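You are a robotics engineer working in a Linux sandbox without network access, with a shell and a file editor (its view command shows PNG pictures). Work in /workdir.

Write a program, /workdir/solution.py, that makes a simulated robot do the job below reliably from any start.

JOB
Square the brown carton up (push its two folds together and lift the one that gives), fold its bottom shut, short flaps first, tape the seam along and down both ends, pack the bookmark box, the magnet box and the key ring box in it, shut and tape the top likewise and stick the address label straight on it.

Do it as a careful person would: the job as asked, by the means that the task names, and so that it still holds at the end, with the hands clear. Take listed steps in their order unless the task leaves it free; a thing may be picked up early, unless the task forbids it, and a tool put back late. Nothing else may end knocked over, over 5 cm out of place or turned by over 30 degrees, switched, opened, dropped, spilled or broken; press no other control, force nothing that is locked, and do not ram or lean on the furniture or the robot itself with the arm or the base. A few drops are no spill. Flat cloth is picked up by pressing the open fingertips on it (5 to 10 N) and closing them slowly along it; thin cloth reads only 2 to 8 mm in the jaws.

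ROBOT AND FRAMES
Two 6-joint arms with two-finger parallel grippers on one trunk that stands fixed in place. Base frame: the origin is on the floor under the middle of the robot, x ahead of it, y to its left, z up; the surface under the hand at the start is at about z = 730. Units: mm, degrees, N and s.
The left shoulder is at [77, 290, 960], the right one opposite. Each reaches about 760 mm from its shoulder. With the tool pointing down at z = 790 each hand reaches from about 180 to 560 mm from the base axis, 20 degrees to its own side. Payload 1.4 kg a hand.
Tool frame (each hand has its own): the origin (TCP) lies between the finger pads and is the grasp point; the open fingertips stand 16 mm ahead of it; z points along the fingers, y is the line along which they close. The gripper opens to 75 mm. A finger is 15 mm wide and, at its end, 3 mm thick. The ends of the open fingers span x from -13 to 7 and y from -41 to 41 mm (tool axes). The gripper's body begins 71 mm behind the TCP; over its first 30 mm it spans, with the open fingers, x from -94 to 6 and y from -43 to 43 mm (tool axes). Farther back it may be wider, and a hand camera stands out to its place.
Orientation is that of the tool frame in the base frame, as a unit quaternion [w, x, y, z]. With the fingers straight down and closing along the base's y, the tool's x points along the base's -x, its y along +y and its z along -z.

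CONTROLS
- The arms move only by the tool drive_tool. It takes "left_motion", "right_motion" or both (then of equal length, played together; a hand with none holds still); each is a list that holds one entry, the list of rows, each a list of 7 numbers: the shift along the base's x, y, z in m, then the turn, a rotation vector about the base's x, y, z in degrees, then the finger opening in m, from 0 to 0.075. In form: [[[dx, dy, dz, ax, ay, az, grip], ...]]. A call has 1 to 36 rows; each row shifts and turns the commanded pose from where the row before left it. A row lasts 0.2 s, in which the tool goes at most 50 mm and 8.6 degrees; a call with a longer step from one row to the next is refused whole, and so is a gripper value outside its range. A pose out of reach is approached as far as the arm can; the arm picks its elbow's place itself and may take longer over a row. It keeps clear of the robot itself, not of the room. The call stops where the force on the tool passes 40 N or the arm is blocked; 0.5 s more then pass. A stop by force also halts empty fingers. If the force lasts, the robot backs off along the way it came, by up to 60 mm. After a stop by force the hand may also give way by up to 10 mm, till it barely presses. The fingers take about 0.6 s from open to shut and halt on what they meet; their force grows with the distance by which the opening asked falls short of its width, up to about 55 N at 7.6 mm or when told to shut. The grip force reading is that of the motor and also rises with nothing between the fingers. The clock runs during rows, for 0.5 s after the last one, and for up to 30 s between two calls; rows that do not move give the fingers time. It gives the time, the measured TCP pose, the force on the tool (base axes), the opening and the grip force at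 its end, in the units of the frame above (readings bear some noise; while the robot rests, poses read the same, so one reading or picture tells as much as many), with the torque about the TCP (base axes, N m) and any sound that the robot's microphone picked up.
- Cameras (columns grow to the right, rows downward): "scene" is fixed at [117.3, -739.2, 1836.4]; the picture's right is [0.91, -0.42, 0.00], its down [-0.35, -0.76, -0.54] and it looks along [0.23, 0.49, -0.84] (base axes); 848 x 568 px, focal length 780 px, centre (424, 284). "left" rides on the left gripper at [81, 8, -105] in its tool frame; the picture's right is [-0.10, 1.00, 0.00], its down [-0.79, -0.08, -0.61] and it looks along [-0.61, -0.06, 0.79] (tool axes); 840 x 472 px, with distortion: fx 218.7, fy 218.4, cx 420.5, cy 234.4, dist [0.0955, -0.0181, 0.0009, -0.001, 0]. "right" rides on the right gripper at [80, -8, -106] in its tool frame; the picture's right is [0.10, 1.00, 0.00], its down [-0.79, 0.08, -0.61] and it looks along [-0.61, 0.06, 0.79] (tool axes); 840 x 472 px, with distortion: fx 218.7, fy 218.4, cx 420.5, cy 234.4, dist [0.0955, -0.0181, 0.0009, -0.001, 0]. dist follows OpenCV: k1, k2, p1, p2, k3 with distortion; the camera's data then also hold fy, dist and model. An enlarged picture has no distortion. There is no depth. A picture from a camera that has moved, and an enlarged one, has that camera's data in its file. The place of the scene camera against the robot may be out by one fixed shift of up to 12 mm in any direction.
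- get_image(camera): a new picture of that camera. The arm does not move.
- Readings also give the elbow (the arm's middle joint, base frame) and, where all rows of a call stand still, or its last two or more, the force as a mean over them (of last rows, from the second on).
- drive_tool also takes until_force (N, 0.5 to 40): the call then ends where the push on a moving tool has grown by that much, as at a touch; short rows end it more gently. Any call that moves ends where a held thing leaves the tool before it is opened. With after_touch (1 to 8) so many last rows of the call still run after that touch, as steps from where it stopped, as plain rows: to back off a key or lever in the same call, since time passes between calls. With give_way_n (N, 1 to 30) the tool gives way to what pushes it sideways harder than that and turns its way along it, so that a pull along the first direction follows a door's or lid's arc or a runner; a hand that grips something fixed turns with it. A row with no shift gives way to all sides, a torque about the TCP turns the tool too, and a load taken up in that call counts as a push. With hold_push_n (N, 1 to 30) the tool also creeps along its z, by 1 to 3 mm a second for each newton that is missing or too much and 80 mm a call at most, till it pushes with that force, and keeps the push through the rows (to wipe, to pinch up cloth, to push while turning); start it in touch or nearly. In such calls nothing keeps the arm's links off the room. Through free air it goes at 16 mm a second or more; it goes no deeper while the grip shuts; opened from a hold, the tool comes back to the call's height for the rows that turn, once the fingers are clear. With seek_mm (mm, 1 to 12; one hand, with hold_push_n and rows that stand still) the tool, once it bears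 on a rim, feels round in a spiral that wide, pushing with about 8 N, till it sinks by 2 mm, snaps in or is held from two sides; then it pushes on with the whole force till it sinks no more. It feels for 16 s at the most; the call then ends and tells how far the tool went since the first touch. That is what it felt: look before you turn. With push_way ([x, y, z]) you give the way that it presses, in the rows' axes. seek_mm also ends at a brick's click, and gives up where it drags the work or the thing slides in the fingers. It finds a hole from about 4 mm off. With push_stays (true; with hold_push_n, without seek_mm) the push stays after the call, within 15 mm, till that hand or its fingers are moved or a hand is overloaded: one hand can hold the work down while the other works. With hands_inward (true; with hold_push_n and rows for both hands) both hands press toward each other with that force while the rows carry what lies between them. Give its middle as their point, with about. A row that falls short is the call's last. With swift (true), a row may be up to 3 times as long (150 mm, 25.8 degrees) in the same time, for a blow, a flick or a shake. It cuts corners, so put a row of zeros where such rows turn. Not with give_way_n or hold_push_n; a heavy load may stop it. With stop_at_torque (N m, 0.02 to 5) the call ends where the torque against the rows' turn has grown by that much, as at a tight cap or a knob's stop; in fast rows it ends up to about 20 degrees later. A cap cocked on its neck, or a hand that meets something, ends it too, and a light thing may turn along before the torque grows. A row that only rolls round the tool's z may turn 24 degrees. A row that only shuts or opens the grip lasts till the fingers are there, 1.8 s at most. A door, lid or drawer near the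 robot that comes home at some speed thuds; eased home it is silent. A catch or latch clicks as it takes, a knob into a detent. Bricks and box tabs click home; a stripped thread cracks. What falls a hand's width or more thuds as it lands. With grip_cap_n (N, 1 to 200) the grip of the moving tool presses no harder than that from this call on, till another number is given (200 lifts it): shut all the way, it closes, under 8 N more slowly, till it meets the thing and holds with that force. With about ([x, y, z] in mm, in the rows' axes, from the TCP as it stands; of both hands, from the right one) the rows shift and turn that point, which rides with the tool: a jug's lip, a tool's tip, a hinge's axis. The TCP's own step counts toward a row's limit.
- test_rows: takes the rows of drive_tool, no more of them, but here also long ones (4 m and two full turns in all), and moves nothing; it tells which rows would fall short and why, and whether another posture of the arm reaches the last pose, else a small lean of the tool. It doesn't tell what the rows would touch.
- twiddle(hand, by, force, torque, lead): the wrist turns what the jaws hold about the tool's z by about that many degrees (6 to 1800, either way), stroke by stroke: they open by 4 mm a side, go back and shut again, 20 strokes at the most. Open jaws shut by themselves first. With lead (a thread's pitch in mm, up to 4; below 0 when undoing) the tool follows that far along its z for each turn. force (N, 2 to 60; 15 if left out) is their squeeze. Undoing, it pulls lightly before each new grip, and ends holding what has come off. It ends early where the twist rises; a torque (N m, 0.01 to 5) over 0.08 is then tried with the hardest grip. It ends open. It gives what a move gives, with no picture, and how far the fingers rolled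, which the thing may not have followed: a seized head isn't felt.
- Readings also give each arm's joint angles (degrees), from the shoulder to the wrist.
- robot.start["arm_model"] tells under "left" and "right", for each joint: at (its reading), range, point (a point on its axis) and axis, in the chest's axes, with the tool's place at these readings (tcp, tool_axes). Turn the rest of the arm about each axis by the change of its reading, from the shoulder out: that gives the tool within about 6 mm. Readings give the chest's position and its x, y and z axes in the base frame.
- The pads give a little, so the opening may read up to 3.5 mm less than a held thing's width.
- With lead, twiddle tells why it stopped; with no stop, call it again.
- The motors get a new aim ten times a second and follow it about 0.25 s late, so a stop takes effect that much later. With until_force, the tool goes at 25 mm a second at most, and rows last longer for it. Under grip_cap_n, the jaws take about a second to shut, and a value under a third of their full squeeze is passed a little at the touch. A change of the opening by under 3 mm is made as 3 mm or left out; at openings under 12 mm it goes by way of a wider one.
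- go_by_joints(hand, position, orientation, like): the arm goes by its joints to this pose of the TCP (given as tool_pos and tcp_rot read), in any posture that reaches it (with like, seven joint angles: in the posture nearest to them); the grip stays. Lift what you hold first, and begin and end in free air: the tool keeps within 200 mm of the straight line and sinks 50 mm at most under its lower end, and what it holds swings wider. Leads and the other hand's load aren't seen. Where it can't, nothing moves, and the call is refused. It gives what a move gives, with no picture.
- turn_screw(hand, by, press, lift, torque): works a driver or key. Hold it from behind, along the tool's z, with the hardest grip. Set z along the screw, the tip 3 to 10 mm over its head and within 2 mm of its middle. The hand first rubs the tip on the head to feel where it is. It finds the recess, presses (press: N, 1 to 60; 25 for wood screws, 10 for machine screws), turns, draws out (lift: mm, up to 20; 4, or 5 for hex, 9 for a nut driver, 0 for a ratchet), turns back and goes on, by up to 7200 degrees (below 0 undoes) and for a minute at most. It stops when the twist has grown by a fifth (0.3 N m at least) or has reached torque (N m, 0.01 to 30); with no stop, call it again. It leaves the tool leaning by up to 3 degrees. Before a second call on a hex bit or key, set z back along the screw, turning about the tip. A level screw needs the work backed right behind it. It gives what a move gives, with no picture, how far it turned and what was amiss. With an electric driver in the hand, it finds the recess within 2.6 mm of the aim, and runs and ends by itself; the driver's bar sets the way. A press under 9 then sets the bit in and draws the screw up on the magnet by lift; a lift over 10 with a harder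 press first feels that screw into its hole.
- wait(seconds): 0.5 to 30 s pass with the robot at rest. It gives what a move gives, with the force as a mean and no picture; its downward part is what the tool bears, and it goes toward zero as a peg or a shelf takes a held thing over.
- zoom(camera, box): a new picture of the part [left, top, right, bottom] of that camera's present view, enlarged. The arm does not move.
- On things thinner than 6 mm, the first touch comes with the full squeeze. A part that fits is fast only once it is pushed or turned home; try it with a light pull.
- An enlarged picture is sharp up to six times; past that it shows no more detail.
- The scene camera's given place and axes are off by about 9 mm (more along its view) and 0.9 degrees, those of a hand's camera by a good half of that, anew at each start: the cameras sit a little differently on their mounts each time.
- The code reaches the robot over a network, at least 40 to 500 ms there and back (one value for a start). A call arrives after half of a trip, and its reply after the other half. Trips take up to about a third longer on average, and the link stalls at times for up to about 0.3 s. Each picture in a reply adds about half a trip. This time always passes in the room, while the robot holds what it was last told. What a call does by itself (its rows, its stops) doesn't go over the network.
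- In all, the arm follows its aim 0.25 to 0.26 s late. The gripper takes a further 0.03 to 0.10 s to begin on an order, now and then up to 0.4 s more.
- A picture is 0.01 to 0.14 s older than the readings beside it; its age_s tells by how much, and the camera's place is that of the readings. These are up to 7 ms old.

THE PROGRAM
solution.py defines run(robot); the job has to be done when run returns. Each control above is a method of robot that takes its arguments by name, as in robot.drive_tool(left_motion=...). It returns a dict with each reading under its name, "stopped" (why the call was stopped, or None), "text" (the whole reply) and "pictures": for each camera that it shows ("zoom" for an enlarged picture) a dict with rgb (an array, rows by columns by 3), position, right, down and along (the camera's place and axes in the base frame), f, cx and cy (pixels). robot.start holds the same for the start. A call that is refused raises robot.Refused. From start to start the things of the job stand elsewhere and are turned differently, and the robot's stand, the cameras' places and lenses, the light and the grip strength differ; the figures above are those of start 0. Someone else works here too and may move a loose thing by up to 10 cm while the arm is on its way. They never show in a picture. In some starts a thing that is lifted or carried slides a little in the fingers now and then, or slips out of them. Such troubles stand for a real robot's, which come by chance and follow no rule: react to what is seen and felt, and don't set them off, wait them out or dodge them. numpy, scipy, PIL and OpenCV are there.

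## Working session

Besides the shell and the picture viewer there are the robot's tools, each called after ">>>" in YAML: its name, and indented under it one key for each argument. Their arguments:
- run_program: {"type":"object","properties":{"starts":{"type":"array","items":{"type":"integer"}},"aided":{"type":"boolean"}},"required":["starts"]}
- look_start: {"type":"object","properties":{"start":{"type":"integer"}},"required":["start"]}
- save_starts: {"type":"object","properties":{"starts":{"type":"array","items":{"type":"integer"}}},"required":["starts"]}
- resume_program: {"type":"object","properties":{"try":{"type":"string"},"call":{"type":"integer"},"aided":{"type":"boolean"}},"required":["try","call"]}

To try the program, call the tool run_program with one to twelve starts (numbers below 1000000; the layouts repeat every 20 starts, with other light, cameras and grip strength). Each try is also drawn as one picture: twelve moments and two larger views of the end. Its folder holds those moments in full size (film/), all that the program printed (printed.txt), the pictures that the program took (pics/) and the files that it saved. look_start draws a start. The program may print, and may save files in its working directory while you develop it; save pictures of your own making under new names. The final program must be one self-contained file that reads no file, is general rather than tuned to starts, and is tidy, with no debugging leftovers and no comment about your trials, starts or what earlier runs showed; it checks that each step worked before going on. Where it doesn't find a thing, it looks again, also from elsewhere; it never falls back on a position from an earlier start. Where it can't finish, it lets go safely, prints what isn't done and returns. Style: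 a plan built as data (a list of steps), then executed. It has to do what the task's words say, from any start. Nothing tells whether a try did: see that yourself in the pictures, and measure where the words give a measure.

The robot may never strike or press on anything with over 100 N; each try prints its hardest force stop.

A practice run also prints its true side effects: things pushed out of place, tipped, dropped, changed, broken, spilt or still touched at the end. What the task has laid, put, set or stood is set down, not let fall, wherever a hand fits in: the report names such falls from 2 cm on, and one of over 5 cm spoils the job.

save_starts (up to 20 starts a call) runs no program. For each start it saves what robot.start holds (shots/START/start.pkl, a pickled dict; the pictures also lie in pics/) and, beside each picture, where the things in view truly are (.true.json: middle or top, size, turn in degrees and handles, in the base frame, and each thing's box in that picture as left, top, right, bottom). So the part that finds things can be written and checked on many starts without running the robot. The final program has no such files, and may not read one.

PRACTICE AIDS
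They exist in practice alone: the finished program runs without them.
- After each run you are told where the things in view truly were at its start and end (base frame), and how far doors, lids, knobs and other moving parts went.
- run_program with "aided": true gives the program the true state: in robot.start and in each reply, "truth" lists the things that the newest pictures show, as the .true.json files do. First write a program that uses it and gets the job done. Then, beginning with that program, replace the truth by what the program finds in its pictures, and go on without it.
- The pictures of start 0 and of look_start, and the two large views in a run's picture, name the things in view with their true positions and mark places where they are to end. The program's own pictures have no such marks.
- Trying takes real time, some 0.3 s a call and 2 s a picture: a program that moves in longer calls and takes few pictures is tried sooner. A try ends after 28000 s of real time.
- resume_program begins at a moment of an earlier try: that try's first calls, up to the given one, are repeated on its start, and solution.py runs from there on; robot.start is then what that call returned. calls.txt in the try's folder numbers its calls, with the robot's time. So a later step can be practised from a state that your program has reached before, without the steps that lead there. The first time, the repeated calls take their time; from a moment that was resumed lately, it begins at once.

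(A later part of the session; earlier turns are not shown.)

```bash
cd /workdir/dev && ./T 085_start7 5 | cut -c1-170; W=200 ./T 085_start7 6 1 14;  sed -n 72,125p ../fin/i_fold.py; sed -n 236,318p ../fin/h_open.py
```

```text
== 5 set it square
  see carton p47 m0.79/2400 [387,-95,861] y33 err[0,-3,0]~3 sh66 fl[-1,1,-1,-1] 
#207 carry/m L[321,0,950] F[-1,0,0] g75 R[444,-189,951] F[-2,-1,-1] g75 
#208 carry/g L[321,-2,949] F[-1,1,-1] g2 R[445,-189,951] F[0,0,1] g2 c[388,-92,862] w65 b:0,0,0,1
#209 carry/m L[375,34,955] F[0,-1,0] g2 R[374,-190,957] F[-1,1,-1] g2 c[379,-74,868] w90 b:1,0,0,1
#210 carry/m L[375,33,949] F[1,-1,3] g2 R[377,-191,952] F[0,0,1] g2 c[380,-76,862] w90 b:1,0,0,1
#211 carry/g L[375,34,949] F[1,0,0] g70 R[377,-190,951] F[-1,0,1] g70 c[381,-76,861] w83 b:1,0,0,1
#212 carry/m L[357,30,1008] F[0,2,0] g75 R[359,-190,1011] F[0,-1,-1] g75 
  see carton p49 m0.84/2320 [380,-80,861] y3 err[-1,-4,0]~2 sh84 fl[1,1,-1,0] 
  see carton p51 m0.80/2368 [380,-78,861] y3 err[0,-2,0]~2 sh84 fl[2,0,-1,-1] 
#221 carry/m L[367,34,951] F[-2,1,-1] g75 R[377,-189,951] F[-1,1,0] g75 
#222 carry/g L[369,34,952] F[-1,0,4] g2 R[378,-189,951] F[-1,-1,-1] g2 c[381,-76,862] w83 b:1,0,0,1
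#223 carry/m L[375,33,958] F[2,-1,1] g2 R[371,-191,958] F[-1,-1,-2] g2 c[381,-75,868] w90 b:0,0,0,1
#224 carry/m L[374,31,952] F[0,-1,2] g2 R[371,-192,951] F[1,0,1] g2 c[381,-77,862] w90 b:0,0,0,1
#225 carry/g L[375,31,952] F[-1,1,0] g70 R[371,-191,950] F[-1,0,-1] g70 c[380,-76,861] w86 b:0,0,0,1
#226 carry/m L[356,30,1012] F[1,0,0] g74 R[355,-191,1011] F[0,-1,-1] g75 
  see carton p53 m0.81/2432 [384,-80,861] y2 err[3,-4,0]~1 sh86 fl[1,0,-4,0] 
== 5 done call 228 cpu 3
== 6 fold the bottom's short flaps
  see carton p55 m0.91/3264 [376,-78,861] y1 err[-5,-2,0]~1 sh88 fl[0,2,0,-1] 
#235 fold_shorts/m L[379,55,968] F[-2,1,-1] g36 R[385,-210,967] F[2,0,0] g36 
#236 fold_shorts/m L[394,-23,905] F[-3,6,7] g34 d[-15,10,-37] R[426,-150,903] F[0,-5,2] g36 c[411,-66,860] w7 b:20,12,-44,-29 t:0,-6,-32,1 >> stops so far: 1, the hardest at 43 N  26: the force on the
PRINT Trying to fold the bottom's short flaps:  26: the force on the tool passed its limit at 43 N (the readings are from after the stop).
#237 free_hands:2874  >> stops so far: 1, the hardest at 43 N
#238 back_off/m L[370,5,987] F[0,-1,-1] g36 c[410,-29,870] w27 b:10,1,-41,-12 t:0,-6,-23,1 >> stops so far: 1, the hardest at 43 N
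#239 back_off/m R[394,-157,987] F[0,0,-1] g36 c[399,-32,868] w31 b:10,1,-23,-12 t:0,-6,-13,1 >> stops so far: 1, the hardest at 43 N
#240 park/t L[196,504,1017] F[1,1,0] g74 c[369,-24,861] w38 b:10,1,-22,-12 t:0,-6,-13,1 >> stops so far: 1, the hardest at 43 N
#241 park/t L[202,501,1024] F[-1,0,0] g74  >> stops so far: 1, the hardest at 43 N
#242 view_from/t R[328,-92,1067] F[-1,0,-2] g75  >> stops so far: 1, the hardest at 43 N
#243 view_from/t R[333,-100,1069] F[-1,0,-2] g75  >> stops so far: 1, the hardest at 43 N
  see carton p56 m0.41/1968 [383,-94,861] y-2 err[-7,-48,0]~51 sh87 fl[6,-24,-2,1] REJECTED
  see carton p56 m0.58/1872 [341,-97,861] y-32 err[-37,-15,0]~49 sh101 fl[-18,9,0,88] REJECTED

def fold_shorts(job):
    """Folds both short flaps in, so far that they stay nearly flat."""
    rig = job.rig
    job.approach(CARTON, short_push(job.carton, 0, 40, 45), ["shear", *SIDES])
    carton = job.carton
    rig.settle(*HANDS)
    rig.move(short_push(carton, 0, 40), short_push(carton, 0, 20))
    rig.move(*(short_push(carton, angle, 3) for angle in np.linspace(10, SHORT_PEAK, 12)), speed=8, loose=True)
    rig.move(short_push(carton, 90, 5), short_push(carton, 70, 5), short_push(carton, 70, 5, 75), speed=10, loose=True)
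    job.carton = carton.folded(left=72, right=72)
    if not job.glance(CARTON, HANDS, ["shear", *SIDES]):
        job.find(CARTON, LEFT, ["shear", "far", "near"], {"left": 72, "right": 72})
    if min(map(job.carton.flap, HANDS)) < 55:
        raise Trouble("the short flaps have not stayed in")


def long_pinch(carton, side, angle, grip=0.0):
    """The left hand on the left end of a long flap; on the far one it lies low, to pass beside the near one."""
    sign, tilt = (1, 76 if carton.under < 45 else 70) if side == "far" else (-1, 58)
    return Aim(carton.on_flap(side, angle, 58, 88 * sign), carton.rotation @ ry(-sign * angle) @ leaning(-90, tilt), grip)


def far_peak(carton):
    """How far the left hand can take the far flap."""
    return 66 if carton.under < 45 else 60


def shorts_hold(carton, up=0):
    """The open right hand with a fingertip on each short flap."""
    return tip_at(carton.at(-35 - 0.15 * max(0, up - 40), 0, 42 + up), carton.rotation @ leaning(0, 15 + max(0, up - 40) / 9), 75.0)


def far_press(carton, angle, lift):
    return tip_at(carton.on_flap("far", angle, 62, -45, lift), carton.rotation @ ry(-18) @ leaning(-90))


def near_press(carton, angle, lift, force=0.0):
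    """The left hand with one fingertip on the near flap; when that is flat, the other is on the far flap."""
    c, s = cos_sin(angle)
    aim = tip_at(carton.on_flap("near", angle, 62, -72, lift) + 19 * carton.rotation[:, 0], carton.rotation @ leaning(-90, 40), 34.0)
    return aim.pushing(carton.rotation @ (force * c, 0, -force * s))


def long_moments(carton):
    peak = far_peak(carton)
    pinches = [long_pinch(carton, side, angle, 30.0).back(back) for side, angle, back in
               (("far", 0, 0), ("far", peak, 0), ("far", peak, 55), ("near", 0, 70), ("near", 68, 0), ("near", 38, 55))]
    others = [shorts_hold(carton, 125), shorts_hold(carton), far_press(carton, peak, 5).up(70), far_press(carton, 90, 2)]
    return [{LEFT: aim} for aim in pinches + [near_press(carton, 36, 20).up(45)]] + [{RIGHT: aim} for aim in others]


def pinch_long(job, side):
    rig = job.rig
        push_folds(job)
    job.find(CARTON, LEFT, ["shear"], {"shear": 30, "x": 28, "y": 42, "yaw": 12})
    if job.carton.shear < 40:
        raise Trouble("the carton has not opened")


# -- raising it by its upper flap

RAISING = ((0, 0, 0), (10, 0, 2), (20, 0, 5), (30, 0, 10), (45, 0, 22), (60, 0.2, 30), (75, 0.6, 30), (90, 1, 20))


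def standing_places(job, shear):
    """Free places for the carton to be raised to, from where both hands can take it."""
    upright = Carton(vec(0, 0, 0), np.eye(3), shear).resting()
    for x, y in nearest_first(both_ways(20, 5), both_ways(30, 3)):
        place = upright.placed(vec(380 + x, -90 + y, 0), 35)
        if carton_ease(job, [over_shorts(place), short_pinch(place)], [place], 15) > 15:
            yield place
    raise Trouble("there is no room to stand the carton")


def raising(carton, stand, along, skew, dip, side):
    """The places of a carton that is raised onto its far end, each with the aim of the hand on its upper flap."""
    start = carton.on_flap("far", 0, 48, along)
    pin = (start - carton.centre) @ carton.rotation
    end, way = stand.at(*pin), []
    for tilt, share, lift in RAISING:
        turn = rz(carton.yaw + wrap(stand.yaw - carton.yaw, -60 * (side < 0)) * share)
        place = replace(carton, rotation=turn @ ry(tilt - 90)).resting()
        point = at_height(start + (end - start) * tilt / 90, place.at(*pin)[2] + lift)
        way.append((replace(place, centre=point - place.rotation @ pin),
                    Aim(point, turn @ ry(max(tilt, dip)) @ sideways(skew, 0, side), 0.0)))
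    return way


def raisings(carton, stand, few=False):
    pinches = itertools.product(*(((20, 35), (30, 60), (-30, -60)) if few else ((20, 28, 35, 45), (30, 60, 0), (-45, -30, -65, -15))))
    return (raising(carton, stand, along, skew, dip, 1) for dip, along, skew in pinches)


def before_flap(aim):
    return aim.back(65).up(10).gripping(62.0)


def off_flap(place, aim):
    turn = rz(place.yaw)
    return Aim(aim.tcp + 37 * UP, turn @ ry(-15) @ turn.T @ aim.rotation, 40.0)


def raising_ease(job, way, floor, hand=LEFT):
    (lying, first), last = way[0], way[-1]
    moments = [{hand: before_flap(first)}, {hand: first.gripping(50.0), "at": lying}, {hand: off_flap(*last)}]
    return carton_ease(job, moments + [{hand: aim} for _, aim in way[1:]], [place for place, _ in way[3::2]], floor)


def raise_carton(job, hand, ways):
    """Stands the lying carton on its far end; ways gives the options for a carton."""
    rig = job.rig

    def chosen():
        return choose(ways(job.carton), lambda way, floor: raising_ease(job, way, floor, hand), "stand the carton up", enough=14)

    job.park(OTHER[hand])
    job.approach(CARTON, {hand: before_flap(chosen()[0][1])}, ["shear", "far"])
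    places, aims = zip(*chosen())
    rig.move({hand: aims[0].back(55).gripping(62.0)})
    rig.settle(hand)
    rig.move({hand: aims[0].gripping(62.0)}, {hand: aims[0].gripping(45.0)}, speed=15)
    rig.grip([hand], 0.0, 7)
    rig.move(*({hand: aim} for aim in aims[1:4]), speed=9)
    rig.move(*({hand: aim} for aim in aims[4:]), speed=15, grip_cap_n=30)
    rig.move({hand: aims[-1].up(-18)}, speed=4)
    job.carton = places[-1].resting()
    rig.grip([hand], 40.0)
    rig.move({hand: off_flap(places[-1], aims[-1])}, loose=True)


def stand_up(job):
    """Stands the carton on its top flaps, so that its bottom is up."""
    if not job.carton.upright:
        stands = list(itertools.islice(standing_places(job, job.carton.shear), 4))
        raise_carton(job, LEFT, lambda carton: (way for stand in stands for way in raisings(carton, stand)))
    job.find(CARTON, RIGHT, SIDES, {"x": 21, "y": 21, "yaw": 12, "shear": 12})
```

View /workdir/runs/085_start7/film.png

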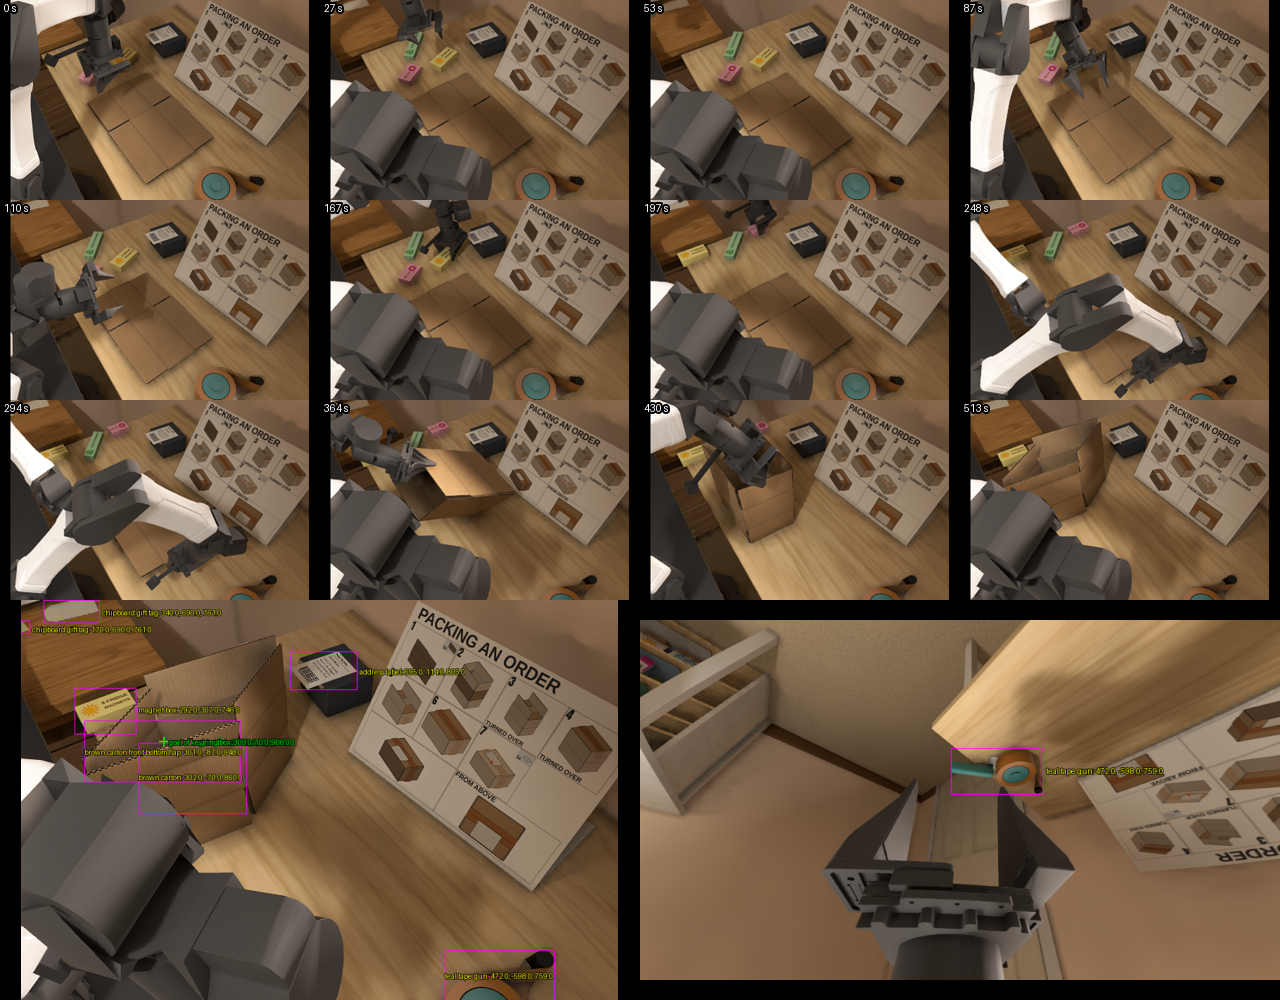

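```bash
cd /workdir/dev && ./T 085_start2 5 | cut -c1-150 | tail -4; W=200 ./T 085_start2 6; for r in 082_start3 082_start7; do ./T $r 5 | tail -3;  W=170 ./T $r 6; done; grep -n '^23[4-7] ' ../runs/085_start7/calls.txt
```

```text
#230 carry/g L[374,31,949] F[1,-1,1] g70 R[373,-193,952] F[0,0,0] g70 c[376,-77,861] w86 b:0,0,0,0
#231 carry/m L[355,29,1011] F[1,-2,0] g75 R[354,-196,1011] F[0,0,0] g75 
  see carton p51 m0.77/2448 [380,-88,861] y1 err[4,-8,0]~6 sh93 fl[-5,-2,0,2] 
== 5 done call 233 cpu 4
== 6 fold the bottom's short flaps
  see carton p53 m0.95/3088 [374,-81,861] y1 err[-2,-4,0]~0 sh86 fl[-2,0,0,1] 
#241 fold_shorts/m L[379,52,968] F[-1,1,-1] g36 R[382,-211,968] F[1,0,-1] g36 
#242 fold_shorts/m L[382,-20,874] F[0,-1,3] g36 R[389,-142,870] F[0,2,2] g36 c[380,-77,861] w88 b:131,133,-2,-1
#243 fold_shorts/m L[379,-25,1009] F[0,0,-1] g36 R[386,-138,1006] F[-1,-1,-1] g36 c[380,-78,861] w88 b:68,69,-2,-1
  see carton p55 m0.81/3360 [378,-80,861] y0 err[-2,-2,0]~1 sh88 fl[-4,68,-2,67] 
== 6 done call 245 cpu 2
#358 carry/m L[357,29,1012] F[0,-1,1] g75 R[359,-190,1011] F[1,0,0] g75 
  see carton p90 m0.86/2352 [382,-79,861] y1 err[1,0,0]~1 sh89 fl[-6,-1,1,-4] 
== 5 done call 360 cpu 2
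== 6 fold the bottom's short flaps
  see carton p92 m0.94/3120 [379,-79,861] y1 err[-2,-1,0]~0 sh89 fl[-2,3,0,3] 
#368 fold_shorts/m L[384,51,967] F[-1,1,0] g36 R[386,-210,968] F[0,-1,0] g36 
#369 fold_shorts/m L[390,-20,873] F[0,-1,3] g36 R[391,-141,872] F[-1,1,2] g36 c[384,-78,861] w88 b:132,132,-2,-2
#370 fold_shorts/m L[387,-24,1008] F[-1,0,-2] g36 R[387,-137,1010] F[-1,-1,-1] g36 c[384,-78,861] w87 b:68,68,-2,-2
  see carton p94 m0.87/3472 [382,-79,861] y-1 err[-2,-1,0]~1 sh88 fl[-2,67,-2,66] 
== 6 done call 372 cpu 2
#197 carry/m L[357,28,1011] F[1,-1,1] g75 R[358,-189,1012] F[0,0,0] g75 
  see carton p49 m0.84/2240 [377,-80,861] y2 err[-4,-4,0]~1 sh85 fl[-10,-1,3,0] 
== 5 done call 199 cpu 4
== 6 fold the bottom's short flaps
  see carton p51 m0.92/3264 [375,-78,861] y1 err[-5,-2,0]~1 sh86 fl[0,2,0,3] 
#205 fold_shorts/m L[379,53,967] F[0,1,-1] g36 R[386,-209,969] F[0,0,1] g36 
#206 fold_shorts/m L[382,-18,873] F[0,-1,3] g36 R[391,-140,872] F[-1,2,2] g36 c[384,-74,861] w88 b:131,132,-2,-2
#207 fold_shorts/m L[377,-21,1008] F[-1,0,-1] g36 R[387,-136,1007] F[-1,1,-2] g36 c[383,-74,861] w87 b:68,68,-2,-2
  see carton p53 m0.89/3456 [380,-79,861] y1 err[-3,-4,0]~1 sh88 fl[-2,67,-2,69] 
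== 6 done call 209 cpu 2
234:234 436.2 s drive_tool
235:235 437.5 s drive_tool
236:236 443.2 s drive_tool
237:237 444.9 s wait
```

```bash
cd /workdir/dev && cat > p3.py <<'E'
from why import *
def sp(carton, angle, lift, up, tw, pitch, tilt, reach=64,off=8):
    return {hand: tip_at(carton.on_flap(hand, angle, reach, -off * SIDE[hand], lift) + up * UP,
                         rz(carton.yaw + tw * (hand == RIGHT)) @ ry(-pitch) @ leaning(-90 * SIDE[hand], tilt), 36.0) for hand in HANDS}
for r,s in (('085_start7','state06'),('085_start2','state06')):
  job=obj(r,s); job.rig.robot=Mock(upgrade(job)); c=replace(job.carton,shear=90.,flaps=(0.,)*4)
  for tw,pitch in ((-12,18),(0,18),(0,10),(0,25)):
    M=[sp(c,0,40,45,tw,pitch,30),sp(c,0,40,0,tw,pitch,30)]+[dict(sp(c,a,3,0,tw,pitch,30),at=replace(c,flaps=(0,180,0,180))) for a in (90,137)]+[sp(c,70,5,75,tw,pitch,30)]
    print(tw,pitch,why(job,M,below=30))
  for peak in (130,140,150): print(peak,why(job,[short_pinch(bent(c,peak),8)],below=30))
E
python3 p3.py
```

```text
-12 18 2l:body-at(13) 2r:body-at(7) 2:arms(-7) 3l:finger-at(-1) 3r:body-at(6) 3:arms(28) 4:arms(4)
0 18 2l:body-at(13) 2r:body-at(13) 2:arms(3) 3l:finger-at(-1) 3r:finger-at(-1) 4:arms(15)
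0 10 2l:body-at(27) 2r:body-at(27) 2:arms(3) 3l:finger-at(6) 3r:finger-at(6) 4:arms(15)
0 25 2l:body-at(0) 2r:body-at(0) 2:arms(3) 3l:body-at(-10) 3r:body-at(-10) 4:arms(15)
130 
140 
150 0l:J4=83(14)
-12 18 2l:body-at(13) 2r:body-at(7) 2:arms(-7) 3l:finger-at(-1) 3r:body-at(6) 3:arms(28) 4:arms(4)
0 18 2l:body-at(13) 2r:body-at(13) 2:arms(3) 3l:finger-at(-1) 3r:finger-at(-1) 4:arms(15)
0 10 2l:body-at(27) 2r:body-at(27) 2:arms(3) 3l:finger-at(6) 3r:finger-at(6) 4:arms(15)
0 25 2l:body-at(0) 2r:body-at(0) 2:arms(3) 3l:body-at(-10) 3r:body-at(-10) 4:arms(15)
130 
140 
150 0l:J4=80(24)
```

```bash
cd /workdir/dev && cat > e2.py <<'E'
from ed import sub
sub('h','''turn @ (-55, -392, 0)''','''turn @ (-42, -397, 0)''')
s=open('/workdir/fin/h_open.py').read()
a=s.index("    rig.move({LEFT: holder.up(7)}, {LEFT: holder.moved(turn @ (20, 0, 7))}, speed=4)"); b=s.index("    job.carton = job.carton.sheared(9)")
s=s[:a]+'''    rig.move(*({LEFT: holder.moved(turn @ shift)} for shift in ((0, 0, 7), (22, 0, 7), (24, 0, 0))), speed=4)
    rig.move({LEFT: holder.moved(turn @ (24, 0, 2)).pushing(-14 * UP)}, speed=4)
    if rig.move({RIGHT: lifter.moved(turn @ (0, 32, 0))}, speed=3, touch=5):
        lifter = rig[RIGHT].aim
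        rig.move(*({RIGHT: lifter.moved(turn @ (swung(shear) + (-3, 10, 0)))} for shear in range(0, 36, 5)), speed=6)
        rig.move(*({RIGHT: lifter.moved(turn @ (swung(shear) + (-3, 5, 0)))} for shear in range(30, 9, -5)), speed=8)
    rig.move({RIGHT: lifter.moved(turn @ (0, -15, 15))}, {RIGHT: lifter.moved(turn @ (0, -25, 60))}, speed=8)
    rig.move(*({LEFT: holder.moved(turn @ shift)} for shift in ((22, 0, 7), (-5, 0, 7), (0, 0, 50))), speed=8)
'''+s[b:]
open('/workdir/fin/h_open.py','w').write(s)
sub('i','''    return {hand: tip_at(carton.on_flap(hand, angle, 60, -8 * SIDE[hand], lift) + up * UP,
                         rz(carton.yaw - 12 * (hand == RIGHT)) @ ry(-18) @ leaning(-90 * SIDE[hand], 30), 36.0) for hand in HANDS}''',
'''    return {hand: tip_at(carton.on_flap(hand, angle, 60, -4 * SIDE[hand], lift) + up * UP,
                         rz(carton.yaw) @ ry(-12) @ leaning(-90 * SIDE[hand], 30), 40.0) for hand in HANDS}''')
sub('i','''    job.approach(CARTON, short_push(job.carton, 0, 40, 45), ["shear", *SIDES])
    carton = job.carton
    rig.settle(*HANDS)
    rig.move(short_push(carton, 0, 40), short_push(carton, 0, 20))
    rig.move(*(short_push(carton, angle, 3) for angle in np.linspace(10, SHORT_PEAK, 12)), speed=8, loose=True)
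''','''    if abs(job.carton.shear - 90) > 8:
        set_square(job)
    job.approach(CARTON, short_push(job.carton, 0, 40, 45), ["shear", *SIDES])
    carton = job.carton
    rig.settle(*HANDS)
    rig.move(short_push(carton, 0, 40), short_push(carton, 0, 20))
    rig.move(*(short_push(carton, angle, 3) for angle in (10, 22, 35)), speed=8, loose=True)
    job.carton = carton.folded(left=35, right=35)
    if not job.glance(CARTON, HANDS, ["shear", *SIDES]) or abs(job.carton.shear - 90) > 12:
        rig.move(short_push(carton, 0, 40), short_push(carton, 0, 40, 45), loose=True)
        job.carton = carton
        raise Trouble("the carton gives way instead of its flaps")
    rig.move(*(short_push(carton, angle, 3) for angle in np.linspace(45, SHORT_PEAK, 9)), speed=8, loose=True)
''')
sub('i','''    peak = 130
    for _ in range(3):''','''    peak = 138
    for _ in range(3):''')
sub('i','''min(145, peak + 90''','''min(148, peak + 90''')
sub('i','''bent(carton, 130), 8''','''bent(carton, 140), 8''')
E
python3 e2.py; ./bld tries=3; for k in 7 8 9; do W=170 ./T 085_start2 $k; done
```

```text
== 7 fold the bottom's long flaps
  see carton p56 m0.93/1232 [380,-78,861] y1 err[-1,0,0]~1 sh88 fl[-3,66,-1,67] 
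#249 pinch_long/m L[461,48,976] F[1,1,1] g50 
#252 pinch_long/m L[462,-4,967] F[-1,1,0] g50 
#253 pinch_long/g L[463,-5,968] F[0,0,0] g3 c[382,-78,862] w87 b:68,69,-1,-2
#254 fold_far/m L[434,12,970] F[1,1,3] g3 c[434,-98,864] w87 b:68,69,-1,-2
#255 fold_far/t R[391,-137,1028] F[-1,0,-2] g75 
  see carton p58 m0.74/2416 [433,-103,861] y46 err[0,-5,-3]~3 sh86 fl[-3,64,1,73] 
#258 fold_far/m R[408,-130,942] F[-1,-1,-1] g75 
#260 fold_far/m R[413,-131,905] F[2,-1,3] g74 c[433,-97,862] w88 b:90,94,-2,-3
#261 bend_long/m L[407,-14,957] F[1,0,2] g3 c[431,-96,862] w88 b:90,95,-2,39
#262 fold_far/m L[396,-24,940] F[-1,0,2] g3 R[486,-118,951] F[1,1,1] g0 c[430,-96,864] w88 b:87,89,-2,62
#263 fold_far/m R[491,-113,939] F[2,1,3] g0 c[430,-95,861] w88 b:87,89,-2,64
#264 leave_long/g L[396,-23,938] F[1,-1,0] g26 c[430,-95,861] w88 b:87,89,-2,63
#265 leave_long/m L[350,6,942] F[0,-2,-1] g26 
#266 fold_far/m R[485,-119,912] F[1,0,11] g0 d[-8,-11,-10] c[427,-98,861] w88 b:90,90,-2,90
  see carton p59 m0.83/1168 [430,-102,861] y49 err[3,-4,0]~2 sh86 fl[91,105,1,96] 
#270 pinch_long/m L[279,-76,987] F[-1,2,-1] g50 
#273 pinch_long/m L[315,-107,958] F[-2,2,-1] g50 
#274 pinch_long/g L[316,-109,959] F[0,1,1] g3 c[426,-98,861] w88 b:90,90,0,90
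#275 bend_long/m L[334,-87,950] F[-2,2,0] g2 c[426,-98,862] w88 b:90,90,39,90
#276 leave_long/g L[335,-87,951] F[0,0,0] g34 c[426,-97,861] w88 b:90,90,33,90
#277 leave_long/m L[314,-41,975] F[1,-1,1] g34 c[426,-97,861] w88 b:90,90,30,90
  see carton p60 m0.81/1152 [428,-101,861] y47 err[2,-4,0]~1 sh86 fl[91,105,30,96] 
#281 fold_near/m L[345,-74,969] F[1,-2,-1] g34 
#282 fold_near/m L[368,-52,915] F[-5,1,15] g34 d[-4,12,-15] c[426,-97,861] w88 b:90,90,89,90
#283 fold_near/m L[368,-48,912] F[-4,4,18] g34 d[-14,20,-24] R[483,-118,915] F[0,0,0] g0 c[428,-94,861] w88 b:90,90,90,90
#284 fold_near/m R[482,-120,987] F[-2,1,-1] g0 c[428,-94,861] w88 b:90,90,90,90
#285 fold_longs/t R[470,-232,1026] F[0,0,-1] g74 c[429,-94,861] w88 b:90,90,90,90
  see carton p62 m0.73/3568 [428,-99,861] y47 err[-1,-5,0]~1 sh86 fl[91,105,88,96] 
== 7 done call 287 cpu 3
== 8 tape the bottom
  see tape p63 m0.85/1143 [446,-619,759] y35 err[-7,-4,0] 0.4 
  see tape p64 m0.80/1035 [447,-621,759] y35 err[-6,-6,0] -0.1 
#293 pick_gun/m R[431,-650,792] F[0,0,1] g60 
#295 pick_gun/m R[432,-652,745] F[0,0,1] g60 
#296 pick_gun/g R[433,-651,744] F[0,0,2] g22 
#297 tape/m R[433,-652,833] F[0,0,-5] g22 
#298 tape/t R[596,-235,1119] F[3,0,-2] g22 c[430,-94,861] w88 b:90,90,90,90
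  load tape p66 shift[-3.8, 4.7, 2.1] turn[0.7, 3.6, -1.7] err[-8, -10, 6] -3.3
#302 roll/m R[576,-207,1054] F[2,-1,-4] g22 
#303 roll/m R[574,-205,1046] F[1,0,-3] g22 
#304 roll/m R[560,-192,1041] F[2,0,-3] g22 
#305 roll/m R[557,-189,1043] F[3,-1,-4] g22 
#306 roll/m R[551,-184,1041] F[4,-3,-4] g22  >> heard: rip
#307 roll/m R[550,-181,1059] F[2,-2,-5] g22 
#308 roll/m R[550,-183,1077] F[1,-2,-6] g22 
#309 roll/m R[550,-182,1093] F[-2,0,-6] g22 c[430,-94,861] w88 b:90,90,90,90
#310 roll/m R[546,-178,1103] F[2,0,-4] g22 
#311 roll/m R[529,-163,1102] F[3,0,-3] g22 
#312 roll/m R[524,-167,1080] F[2,-2,-4] g22 
#313 roll/m R[515,-155,1083] F[5,-4,-2] g22 
#314 roll/m R[485,-110,1102] F[1,-1,4] g22  >> heard: rip
#315 roll/m R[465,-99,1103] F[2,-1,5] g22  >> heard: rip
#316 roll/m R[450,-86,1103] F[1,0,5] g22  >> heard: rip
#317 roll/m R[437,-75,1102] F[1,-1,5] g22  >> heard: rip
#318 lay_tape/m L[373,-49,918] F[1,0,0] g34 
#319 lay_tape/m L[482,7,953] F[-3,0,0] g0 c[429,-94,861] w88 b:90,90,90,90
#320 roll/m R[394,-37,1100] F[2,0,4] g22 c[428,-95,861] w88 b:90,90,90,90 t:0,0,-2,1 >> heard: rip
#321 roll/m R[358,-3,1091] F[1,0,4] g22  >> heard: rip
#322 roll/m R[321,31,1078] F[0,-2,3] g22 c[428,-96,861] w88 b:90,90,90,90 t:0,0,-2,1 >> heard: rip
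#323 roll/m R[295,59,1064] F[1,-1,3] g22  >> heard: rip
#324 lay_tape/m L[473,-68,921] F[1,0,1] g0  >> the left forearm leant on something, up to 7 N
#325 lay_tape/m L[473,-67,910] F[-2,4,16] g0 d[-3,15,-30] c[427,-96,861] w88 b:90,90,90,90 t:0,0,-2,0 >> the left forearm leant on something, up to 5 N
#326 roll/m R[275,62,1063] F[1,-12,-7] g22 d[-6,18,12] c[427,-96,861] w88 b:90,90,90,90 t:0,0,-2,-0 >> the left forearm leant on something, up to 12 N
#327 roll/m R[260,101,1035] F[-1,0,-3] g22  >> the left forearm leant on something, up to 10 N
#328 roll/m R[266,88,1026] F[-1,1,-5] g22 c[426,-96,861] w88 b:90,90,90,90
#329 roll/m R[276,76,1026] F[-3,5,-4] g22 c[430,-102,861] w88 b:90,90,90,90
#330 roll/m R[275,76,1041] F[-2,2,-6] g22 
#331 roll/m R[274,75,1025] F[-3,2,-4] g22 
#332 roll/m R[275,75,1010] F[-4,3,-2] g22 
#333 roll/m R[262,89,1005] F[1,1,-2] g22 
#334 lay_tape/m L[473,-71,983] F[-1,1,-1] g0 
#337 roll/m R[257,94,1015] F[0,0,-5] g22 
#338 roll/m R[266,85,1028] F[0,1,-5] g22  >> heard: snap
#339 roll/m R[275,77,1041] F[0,0,-4] g22 
#340 roll/m R[280,73,1042] F[0,0,-5] g22 
#341 roll/m R[284,70,1045] F[1,0,-5] g22 
#342 roll/m R[286,67,1045] F[1,2,-3] g22 
#343 roll/m R[279,73,1045] F[-1,-1,-4] g22 
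#344 roll/m R[272,79,1044] F[0,-2,-5] g22 
#345 roll/m R[272,82,1128] F[-1,-1,-5] g22 
== 8 done call 345 cpu 1
== 9 lay the tape gun down
#346 put_back/t R[543,-542,885] F[-3,2,-4] g22 c[430,-102,861] w88 b:90,90,90,90
#347 put_back/t R[436,-648,802] F[-1,0,-5] g22 
#348 set_down/m R[437,-647,756] F[-1,0,-4] g22 
#349 set_down/m R[439,-650,748] F[-1,0,-4] g22 
#350 set_down/m R[441,-648,746] F[0,0,-2] g22 
#351 set_down/g R[438,-649,739] F[-2,2,1] g60 
#352 set_down/m R[438,-647,811] F[0,0,0] g60 
  see tape p67 m0.85/1134 [454,-619,759] y36 err[-8,-7,0] 0.1 
== 9 done call 355 cpu 1
```

>>> run_program:
  starts: [2,7,6,4]
  aided: true

```text
start 2: the program ran to its end; ended at 1376 s after 742 calls; force stops 0; side effects: none; picture: runs/086_start2/film.png
truly, at the start (base frame, mm): brown carton middle [471.0, -127.0, 732.0], turned -101.0 degrees; bookmark box middle [405.0, 201.0, 742.0], turned -27.0 degrees; brown carton inside top [427.0, -119.0, 813.0], turned -101.0 degrees; magnet box middle [498.0, 89.0, 746.0], turned 7.0 degrees; key ring box middle [310.0, 8.0, 744.0], turned -177.0 degrees; address label middle [671.0, 44.0, 805.0], turned -61.0 degrees; chipboard gift tag middle [340.0, 590.0, 761.0], turned -7.0 degrees; kitchen scale tare button middle [365.0, 674.0, 779.0], slid to -0.0 (shut 0.0, open 2.0); chipboard gift tag middle [170.0, 590.0, 761.0], turned 6.0 degrees; brown carton front bottom flap middle [381.0, -110.0, 732.0], turned to 0.0 degrees (shut 90.0, open 0.0); brown carton left bottom flap middle [391.0, -81.0, 738.0], turned to 0.0 degrees (shut 90.0, open 0.0); brown carton back bottom flap middle [351.0, -267.0, 741.0], turned to 0.0 degrees (shut 90.0, open 0.0); brown carton left wall middle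 [476.0, -98.0, 738.0], turned to 2.0 degrees (shut 90.0, open 0.0); brown carton right bottom flap middle [350.0, -298.0, 735.0], turned to -0.0 degrees (shut 90.0, open 0.0); kitchen scale middle [310.0, 760.0, 769.0], turned 0.0 degrees; brown carton back wall middle [441.0, -284.0, 741.0], turned to 178.0 degrees (shut 90.0, open 0.0)
truly, at the end (base frame, mm): brown carton middle [473.0, -63.0, 782.0], turned -49.0 degrees; bookmark box middle [398.0, -134.0, 749.0], turned 139.0 degrees; magnet box middle [474.0, -121.0, 753.0], turned -47.0 degrees; address label middle [671.0, 44.0, 805.0], turned -61.0 degrees; chipboard gift tag middle [170.0, 590.0, 761.0], turned 6.0 degrees; chipboard gift tag middle [340.0, 590.0, 761.0], turned -7.0 degrees; kitchen scale tare button middle [365.0, 674.0, 779.0], slid to -0.0 (shut 0.0, open 2.0); kitchen scale middle [310.0, 760.0, 769.0], turned 0.0 degrees; teal tape gun middle [461.0, -616.0, 759.0], turned 36.0 degrees; brown carton back top flap middle [367.0, -160.0, 868.0], turned to 29.6 degrees (shut 90.0, open 0.0); brown carton back wall middle [352.0, -174.0, 782.0], turned to 91.3 degrees (shut 90.0, open 0.0)
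truly, parts that move: kitchen scale tare button slides from 0 (shut) to 2 (open) mm: -0 at the start, -0 to -0 on the way, -0 at the end; brown carton front bottom flap turns from 90 (shut) to 0 (open) degrees: 0 at the start, -0.7 to 90.3 on the way, 90 at the end; brown carton left bottom flap turns from 90 (shut) to 0 (open) degrees: 0 at the start, -0.7 to 133.1 on the way, 89.7 at the end; brown carton back bottom flap turns from 90 (shut) to 0 (open) degrees: 0 at the start, -8.5 to 90.3 on the way, 90 at the end; brown carton left wall turns from 90 (shut) to 0 (open) degrees: 2 at the start, 2 to 131.7 on the way, 88.7 at the end; brown carton right bottom flap turns from 90 (shut) to 0 (open) degrees: -0 at the start, -0.8 to 133.4 on the way, 89.7 at the end; brown carton back wall turns from 90 (shut) to 0 (open) degrees: 178 at the start, 48.3 to 178 on the way, 91.3 at the end; brown carton right wall turns from 90 (shut) to 0 (open) degrees: 2 at the start, 2 to 131.7 on the way, 88.7 at the end

start 7: the program ran to its end; ended at 593 s after 310 calls; force stops 0; side effects: none; picture: runs/086_start7/film.png
truly, at the start (base frame, mm): brown carton middle [443.0, -89.0, 732.0], turned -87.0 degrees; bookmark box middle [459.0, 279.0, 742.0], turned 51.0 degrees; brown carton inside top [399.0, -92.0, 813.0], turned -87.0 degrees; magnet box middle [523.0, 127.0, 746.0], turned 24.0 degrees; key ring box middle [373.0, 126.0, 744.0], turned -145.0 degrees; address label middle [695.0, 114.0, 805.0], turned -94.0 degrees; brown carton left bottom flap middle [354.0, -64.0, 738.0], turned to 0.0 degrees (shut 90.0, open 0.0); brown carton front bottom flap middle [352.0, -94.0, 732.0], turned to 0.0 degrees (shut 90.0, open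 0.0); brown carton left wall middle [441.0, -59.0, 738.0], turned to 2.0 degrees (shut 90.0, open 0.0); brown carton back bottom flap middle [361.0, -254.0, 741.0], turned to 0.0 degrees (shut 90.0, open 0.0); brown carton right bottom flap middle [367.0, -284.0, 735.0], turned to -0.0 degrees (shut 90.0, open 0.0); brown carton back wall middle [452.0, -249.0, 741.0], turned to 178.0 degrees (shut 90.0, open 0.0); brown carton left top flap middle [529.0, -54.0, 738.0], turned to 0.0 degrees (shut 90.0, open 0.0); brown carton front top flap middle [534.0, -84.0, 732.0], turned to 0.0 degrees (shut 90.0, open 0.0); brown carton right wall middle [454.0, -279.0, 735.0], turned to 2.0 degrees (shut 90.0, open 0.0); chipboard gift tag middle [170.0, 690.0, 761.0], turned 6.0 degrees
truly, at the end (base frame, mm): brown carton middle [434.0, -204.0, 861.0], turned -52.0 degrees; bookmark box middle [459.0, 279.0, 742.0], turned 51.0 degrees; magnet box middle [292.0, 306.0, 746.0], turned 0.0 degrees; key ring box middle [595.0, 320.0, 744.0], turned -179.0 degrees; address label middle [695.0, 114.0, 805.0], turned -94.0 degrees; chipboard gift tag middle [170.0, 690.0, 761.0], turned 6.0 degrees; chipboard gift tag middle [340.0, 690.0, 761.0], turned -7.0 degrees; teal tape gun middle [467.0, -594.0, 759.0], turned 35.0 degrees; brown carton front bottom flap middle [455.0, -188.0, 943.0], turned to 41.4 degrees (shut 90.0, open 0.0)
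truly, parts that move: brown carton left bottom flap turns from 90 (shut) to 0 (open) degrees: 0 at the start, -0.7 to 131.4 on the way, 88.6 at the end; brown carton front bottom flap turns from 90 (shut) to 0 (open) degrees: 0 at the start, -0.1 to 83.2 on the way, 41.4 at the end; brown carton left wall turns from 90 (shut) to 0 (open) degrees: 2 at the start, 2 to 124.2 on the way, 87.6 at the end; brown carton back bottom flap turns from 90 (shut) to 0 (open) degrees: 0 at the start, -7.6 to 90.3 on the way, 53.1 at the end; brown carton right bottom flap turns from 90 (shut) to 0 (open) degrees: -0 at the start, -0.8 to 135.5 on the way, 88.8 at the end; brown carton back wall turns from 90 (shut) to 0 (open) degrees: 178 at the start, 55.8 to 178 on the way, 92.4 at the end; brown carton left top flap turns from 90 (shut) to 0 (open) degrees: 0 at the start, 0 to 0 on the way, 0 at the end; brown carton front top flap turns from 90 (shut) to 0 (open) degrees: 0 at the start, -1.3 to 2.8 on the way, -1.2 at the end

start 6: the program ran to its end; ended at 751 s after 375 calls; force stops 0; side effects: none; picture: runs/086_start6/film.png
truly, at the start (base frame, mm): brown carton middle [291.0, -191.0, 732.0], turned -95.0 degrees; bookmark box middle [311.0, 157.0, 742.0], turned -92.0 degrees; brown carton inside top [246.0, -187.0, 813.0], turned -95.0 degrees; magnet box middle [414.0, 61.0, 746.0], turned -60.0 degrees; key ring box middle [244.0, 4.0, 744.0], turned 1.0 degrees; address label middle [529.0, 66.0, 805.0], turned -96.0 degrees; chipboard gift tag middle [240.0, 590.0, 761.0], turned -7.0 degrees; brown carton left wall middle [294.0, -161.0, 738.0], turned to 2.0 degrees (shut 90.0, open 0.0); brown carton left bottom flap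 middle [207.0, -153.0, 738.0], turned to 0.0 degrees (shut 90.0, open 0.0); brown carton left top flap middle [381.0, -169.0, 738.0], turned to 0.0 degrees (shut 90.0, open 0.0); brown carton front bottom flap middle [200.0, -183.0, 732.0], turned to 0.0 degrees (shut 90.0, open 0.0); brown carton front top flap middle [382.0, -200.0, 732.0], turned to 0.0 degrees (shut 90.0, open 0.0); brown carton back wall middle [276.0, -350.0, 741.0], turned to 178.0 degrees (shut 90.0, open 0.0); brown carton back bottom flap middle [185.0, -342.0, 741.0], turned to 0.0 degrees (shut 90.0, open 0.0); brown carton back top flap middle [367.0, -359.0, 741.0], turned to 0.0 degrees (shut 90.0, open 0.0); kitchen scale middle [210.0, 760.0, 769.0], turned 0.0 degrees
truly, at the end (base frame, mm): brown carton middle [411.0, -165.0, 732.0], turned -98.0 degrees; bookmark box middle [271.0, 220.0, 742.0], turned 1.0 degrees; brown carton inside top [366.0, -159.0, 813.0], turned -98.0 degrees; magnet box middle [439.0, 217.0, 746.0], turned 0.0 degrees; key ring box middle [226.0, 316.0, 774.0], turned 0.0 degrees; address label middle [529.0, 66.0, 805.0], turned -96.0 degrees; brown carton right bottom flap middle [297.0, -341.0, 734.0], turned to -0.1 degrees (shut 90.0, open 0.0); brown carton back bottom flap middle [297.0, -310.0, 741.0], turned to 0.1 degrees (shut 90.0, open 0.0); teal tape gun middle [430.0, -620.0, 759.0], turned 36.0 degrees; brown carton back wall middle [388.0, -324.0, 741.0], turned to 178.0 degrees (shut 90.0, open 0.0); brown carton back top flap middle [478.0, -337.0, 742.0], turned to -0.5 degrees (shut 90.0, open 0.0)
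truly, parts that move: brown carton left wall turns from 90 (shut) to 0 (open) degrees: 2 at the start, 2 to 2 on the way, 2 at the end; brown carton left bottom flap turns from 90 (shut) to 0 (open) degrees: 0 at the start, -1.1 to 0.4 on the way, -0.4 at the end; brown carton left top flap turns from 90 (shut) to 0 (open) degrees: 0 at the start, -0.2 to 0 on the way, -0.2 at the end; brown carton front bottom flap turns from 90 (shut) to 0 (open) degrees: 0 at the start, -0.1 to 0.2 on the way, 0 at the end; brown carton front top flap turns from 90 (shut) to 0 (open) degrees: 0 at the start, 0 to 0.6 on the way, 0.6 at the end; brown carton back wall turns from 90 (shut) to 0 (open) degrees: 178 at the start, 178 to 178 on the way, 178 at the end; brown carton back bottom flap turns from 90 (shut) to 0 (open) degrees: 0 at the start, 0 to 0.1 on the way, 0.1 at the end; brown carton back top flap turns from 90 (shut) to 0 (open) degrees: 0 at the start, -0.6 to 0 on the way, -0.5 at the end

start 4: the program ran to its end; ended at 622 s after 317 calls; force stops 0; side effects: none; picture: runs/086_start4/film.png
truly, at the start (base frame, mm): brown carton middle [379.0, -208.0, 732.0], turned -102.0 degrees; bookmark box middle [258.0, 106.0, 742.0], turned -116.0 degrees; brown carton inside top [336.0, -199.0, 813.0], turned -102.0 degrees; magnet box middle [443.0, 44.0, 746.0], turned 67.0 degrees; key ring box middle [224.0, -41.0, 744.0], turned 67.0 degrees; address label middle [553.0, 64.0, 805.0], turned -77.0 degrees; brown carton left bottom flap middle [300.0, -161.0, 738.0], turned to 0.0 degrees (shut 90.0, open 0.0); brown carton left wall middle [386.0, -179.0, 738.0], turned to 2.0 degrees (shut 90.0, open 0.0); brown carton front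 bottom flap middle [290.0, -189.0, 732.0], turned to 0.0 degrees (shut 90.0, open 0.0); chipboard gift tag middle [240.0, 540.0, 761.0], turned -7.0 degrees; kitchen scale tare button middle [265.0, 624.0, 779.0], slid to -0.0 (shut 0.0, open 2.0); brown carton back bottom flap middle [256.0, -345.0, 741.0], turned to 0.0 degrees (shut 90.0, open 0.0); brown carton back wall middle [345.0, -365.0, 741.0], turned to 178.0 degrees (shut 90.0, open 0.0); brown carton left top flap middle [471.0, -197.0, 738.0], turned to 0.0 degrees (shut 90.0, open 0.0); brown carton front top flap middle [468.0, -228.0, 732.0], turned to 0.0 degrees (shut 90.0, open 0.0); brown carton right bottom flap middle [254.0, -376.0, 735.0], turned to -0.0 degrees (shut 90.0, open 0.0)
truly, at the end (base frame, mm): bookmark box middle [283.0, 170.0, 742.0], turned -180.0 degrees; brown carton inside top [389.0, -86.0, 813.0], turned -106.0 degrees; magnet box middle [449.0, 171.0, 746.0], turned -150.0 degrees; key ring box middle [224.0, 263.0, 774.0], turned 0.0 degrees; address label middle [553.0, 64.0, 805.0], turned -77.0 degrees; chipboard gift tag middle [240.0, 540.0, 761.0], turned -7.0 degrees; teal tape gun middle [342.0, -659.0, 759.0], turned 35.0 degrees; brown carton right bottom flap middle [295.0, -257.0, 735.0], turned to -0.0 degrees (shut 90.0, open 0.0); brown carton right wall middle [379.0, -281.0, 735.0], turned to 2.0 degrees (shut 90.0, open 0.0); brown carton back bottom flap middle [300.0, -227.0, 741.0], turned to 0.4 degrees (shut 90.0, open 0.0); brown carton back wall middle [387.0, -252.0, 741.0], turned to 178.0 degrees (shut 90.0, open 0.0); brown carton right top flap middle [463.0, -305.0, 735.0], turned to 0.3 degrees (shut 90.0, open 0.0)
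truly, parts that move: brown carton left bottom flap turns from 90 (shut) to 0 (open) degrees: 0 at the start, -1 to 0.4 on the way, -0.4 at the end; brown carton left wall turns from 90 (shut) to 0 (open) degrees: 2 at the start, 2 to 2 on the way, 2 at the end; brown carton front bottom flap turns from 90 (shut) to 0 (open) degrees: 0 at the start, -0.1 to 0.1 on the way, 0 at the end; kitchen scale tare button slides from 0 (shut) to 2 (open) mm: -0 at the start, -0 to -0 on the way, -0 at the end; brown carton back bottom flap turns from 90 (shut) to 0 (open) degrees: 0 at the start, 0 to 0.5 on the way, 0.4 at the end; brown carton back wall turns from 90 (shut) to 0 (open) degrees: 178 at the start, 178 to 178 on the way, 178 at the end; brown carton left top flap turns from 90 (shut) to 0 (open) degrees: 0 at the start, 0 to 0.1 on the way, 0.1 at the end; brown carton front top flap turns from 90 (shut) to 0 (open) degrees: 0 at the start, 0 to 0.4 on the way, 0.1 at the end
```

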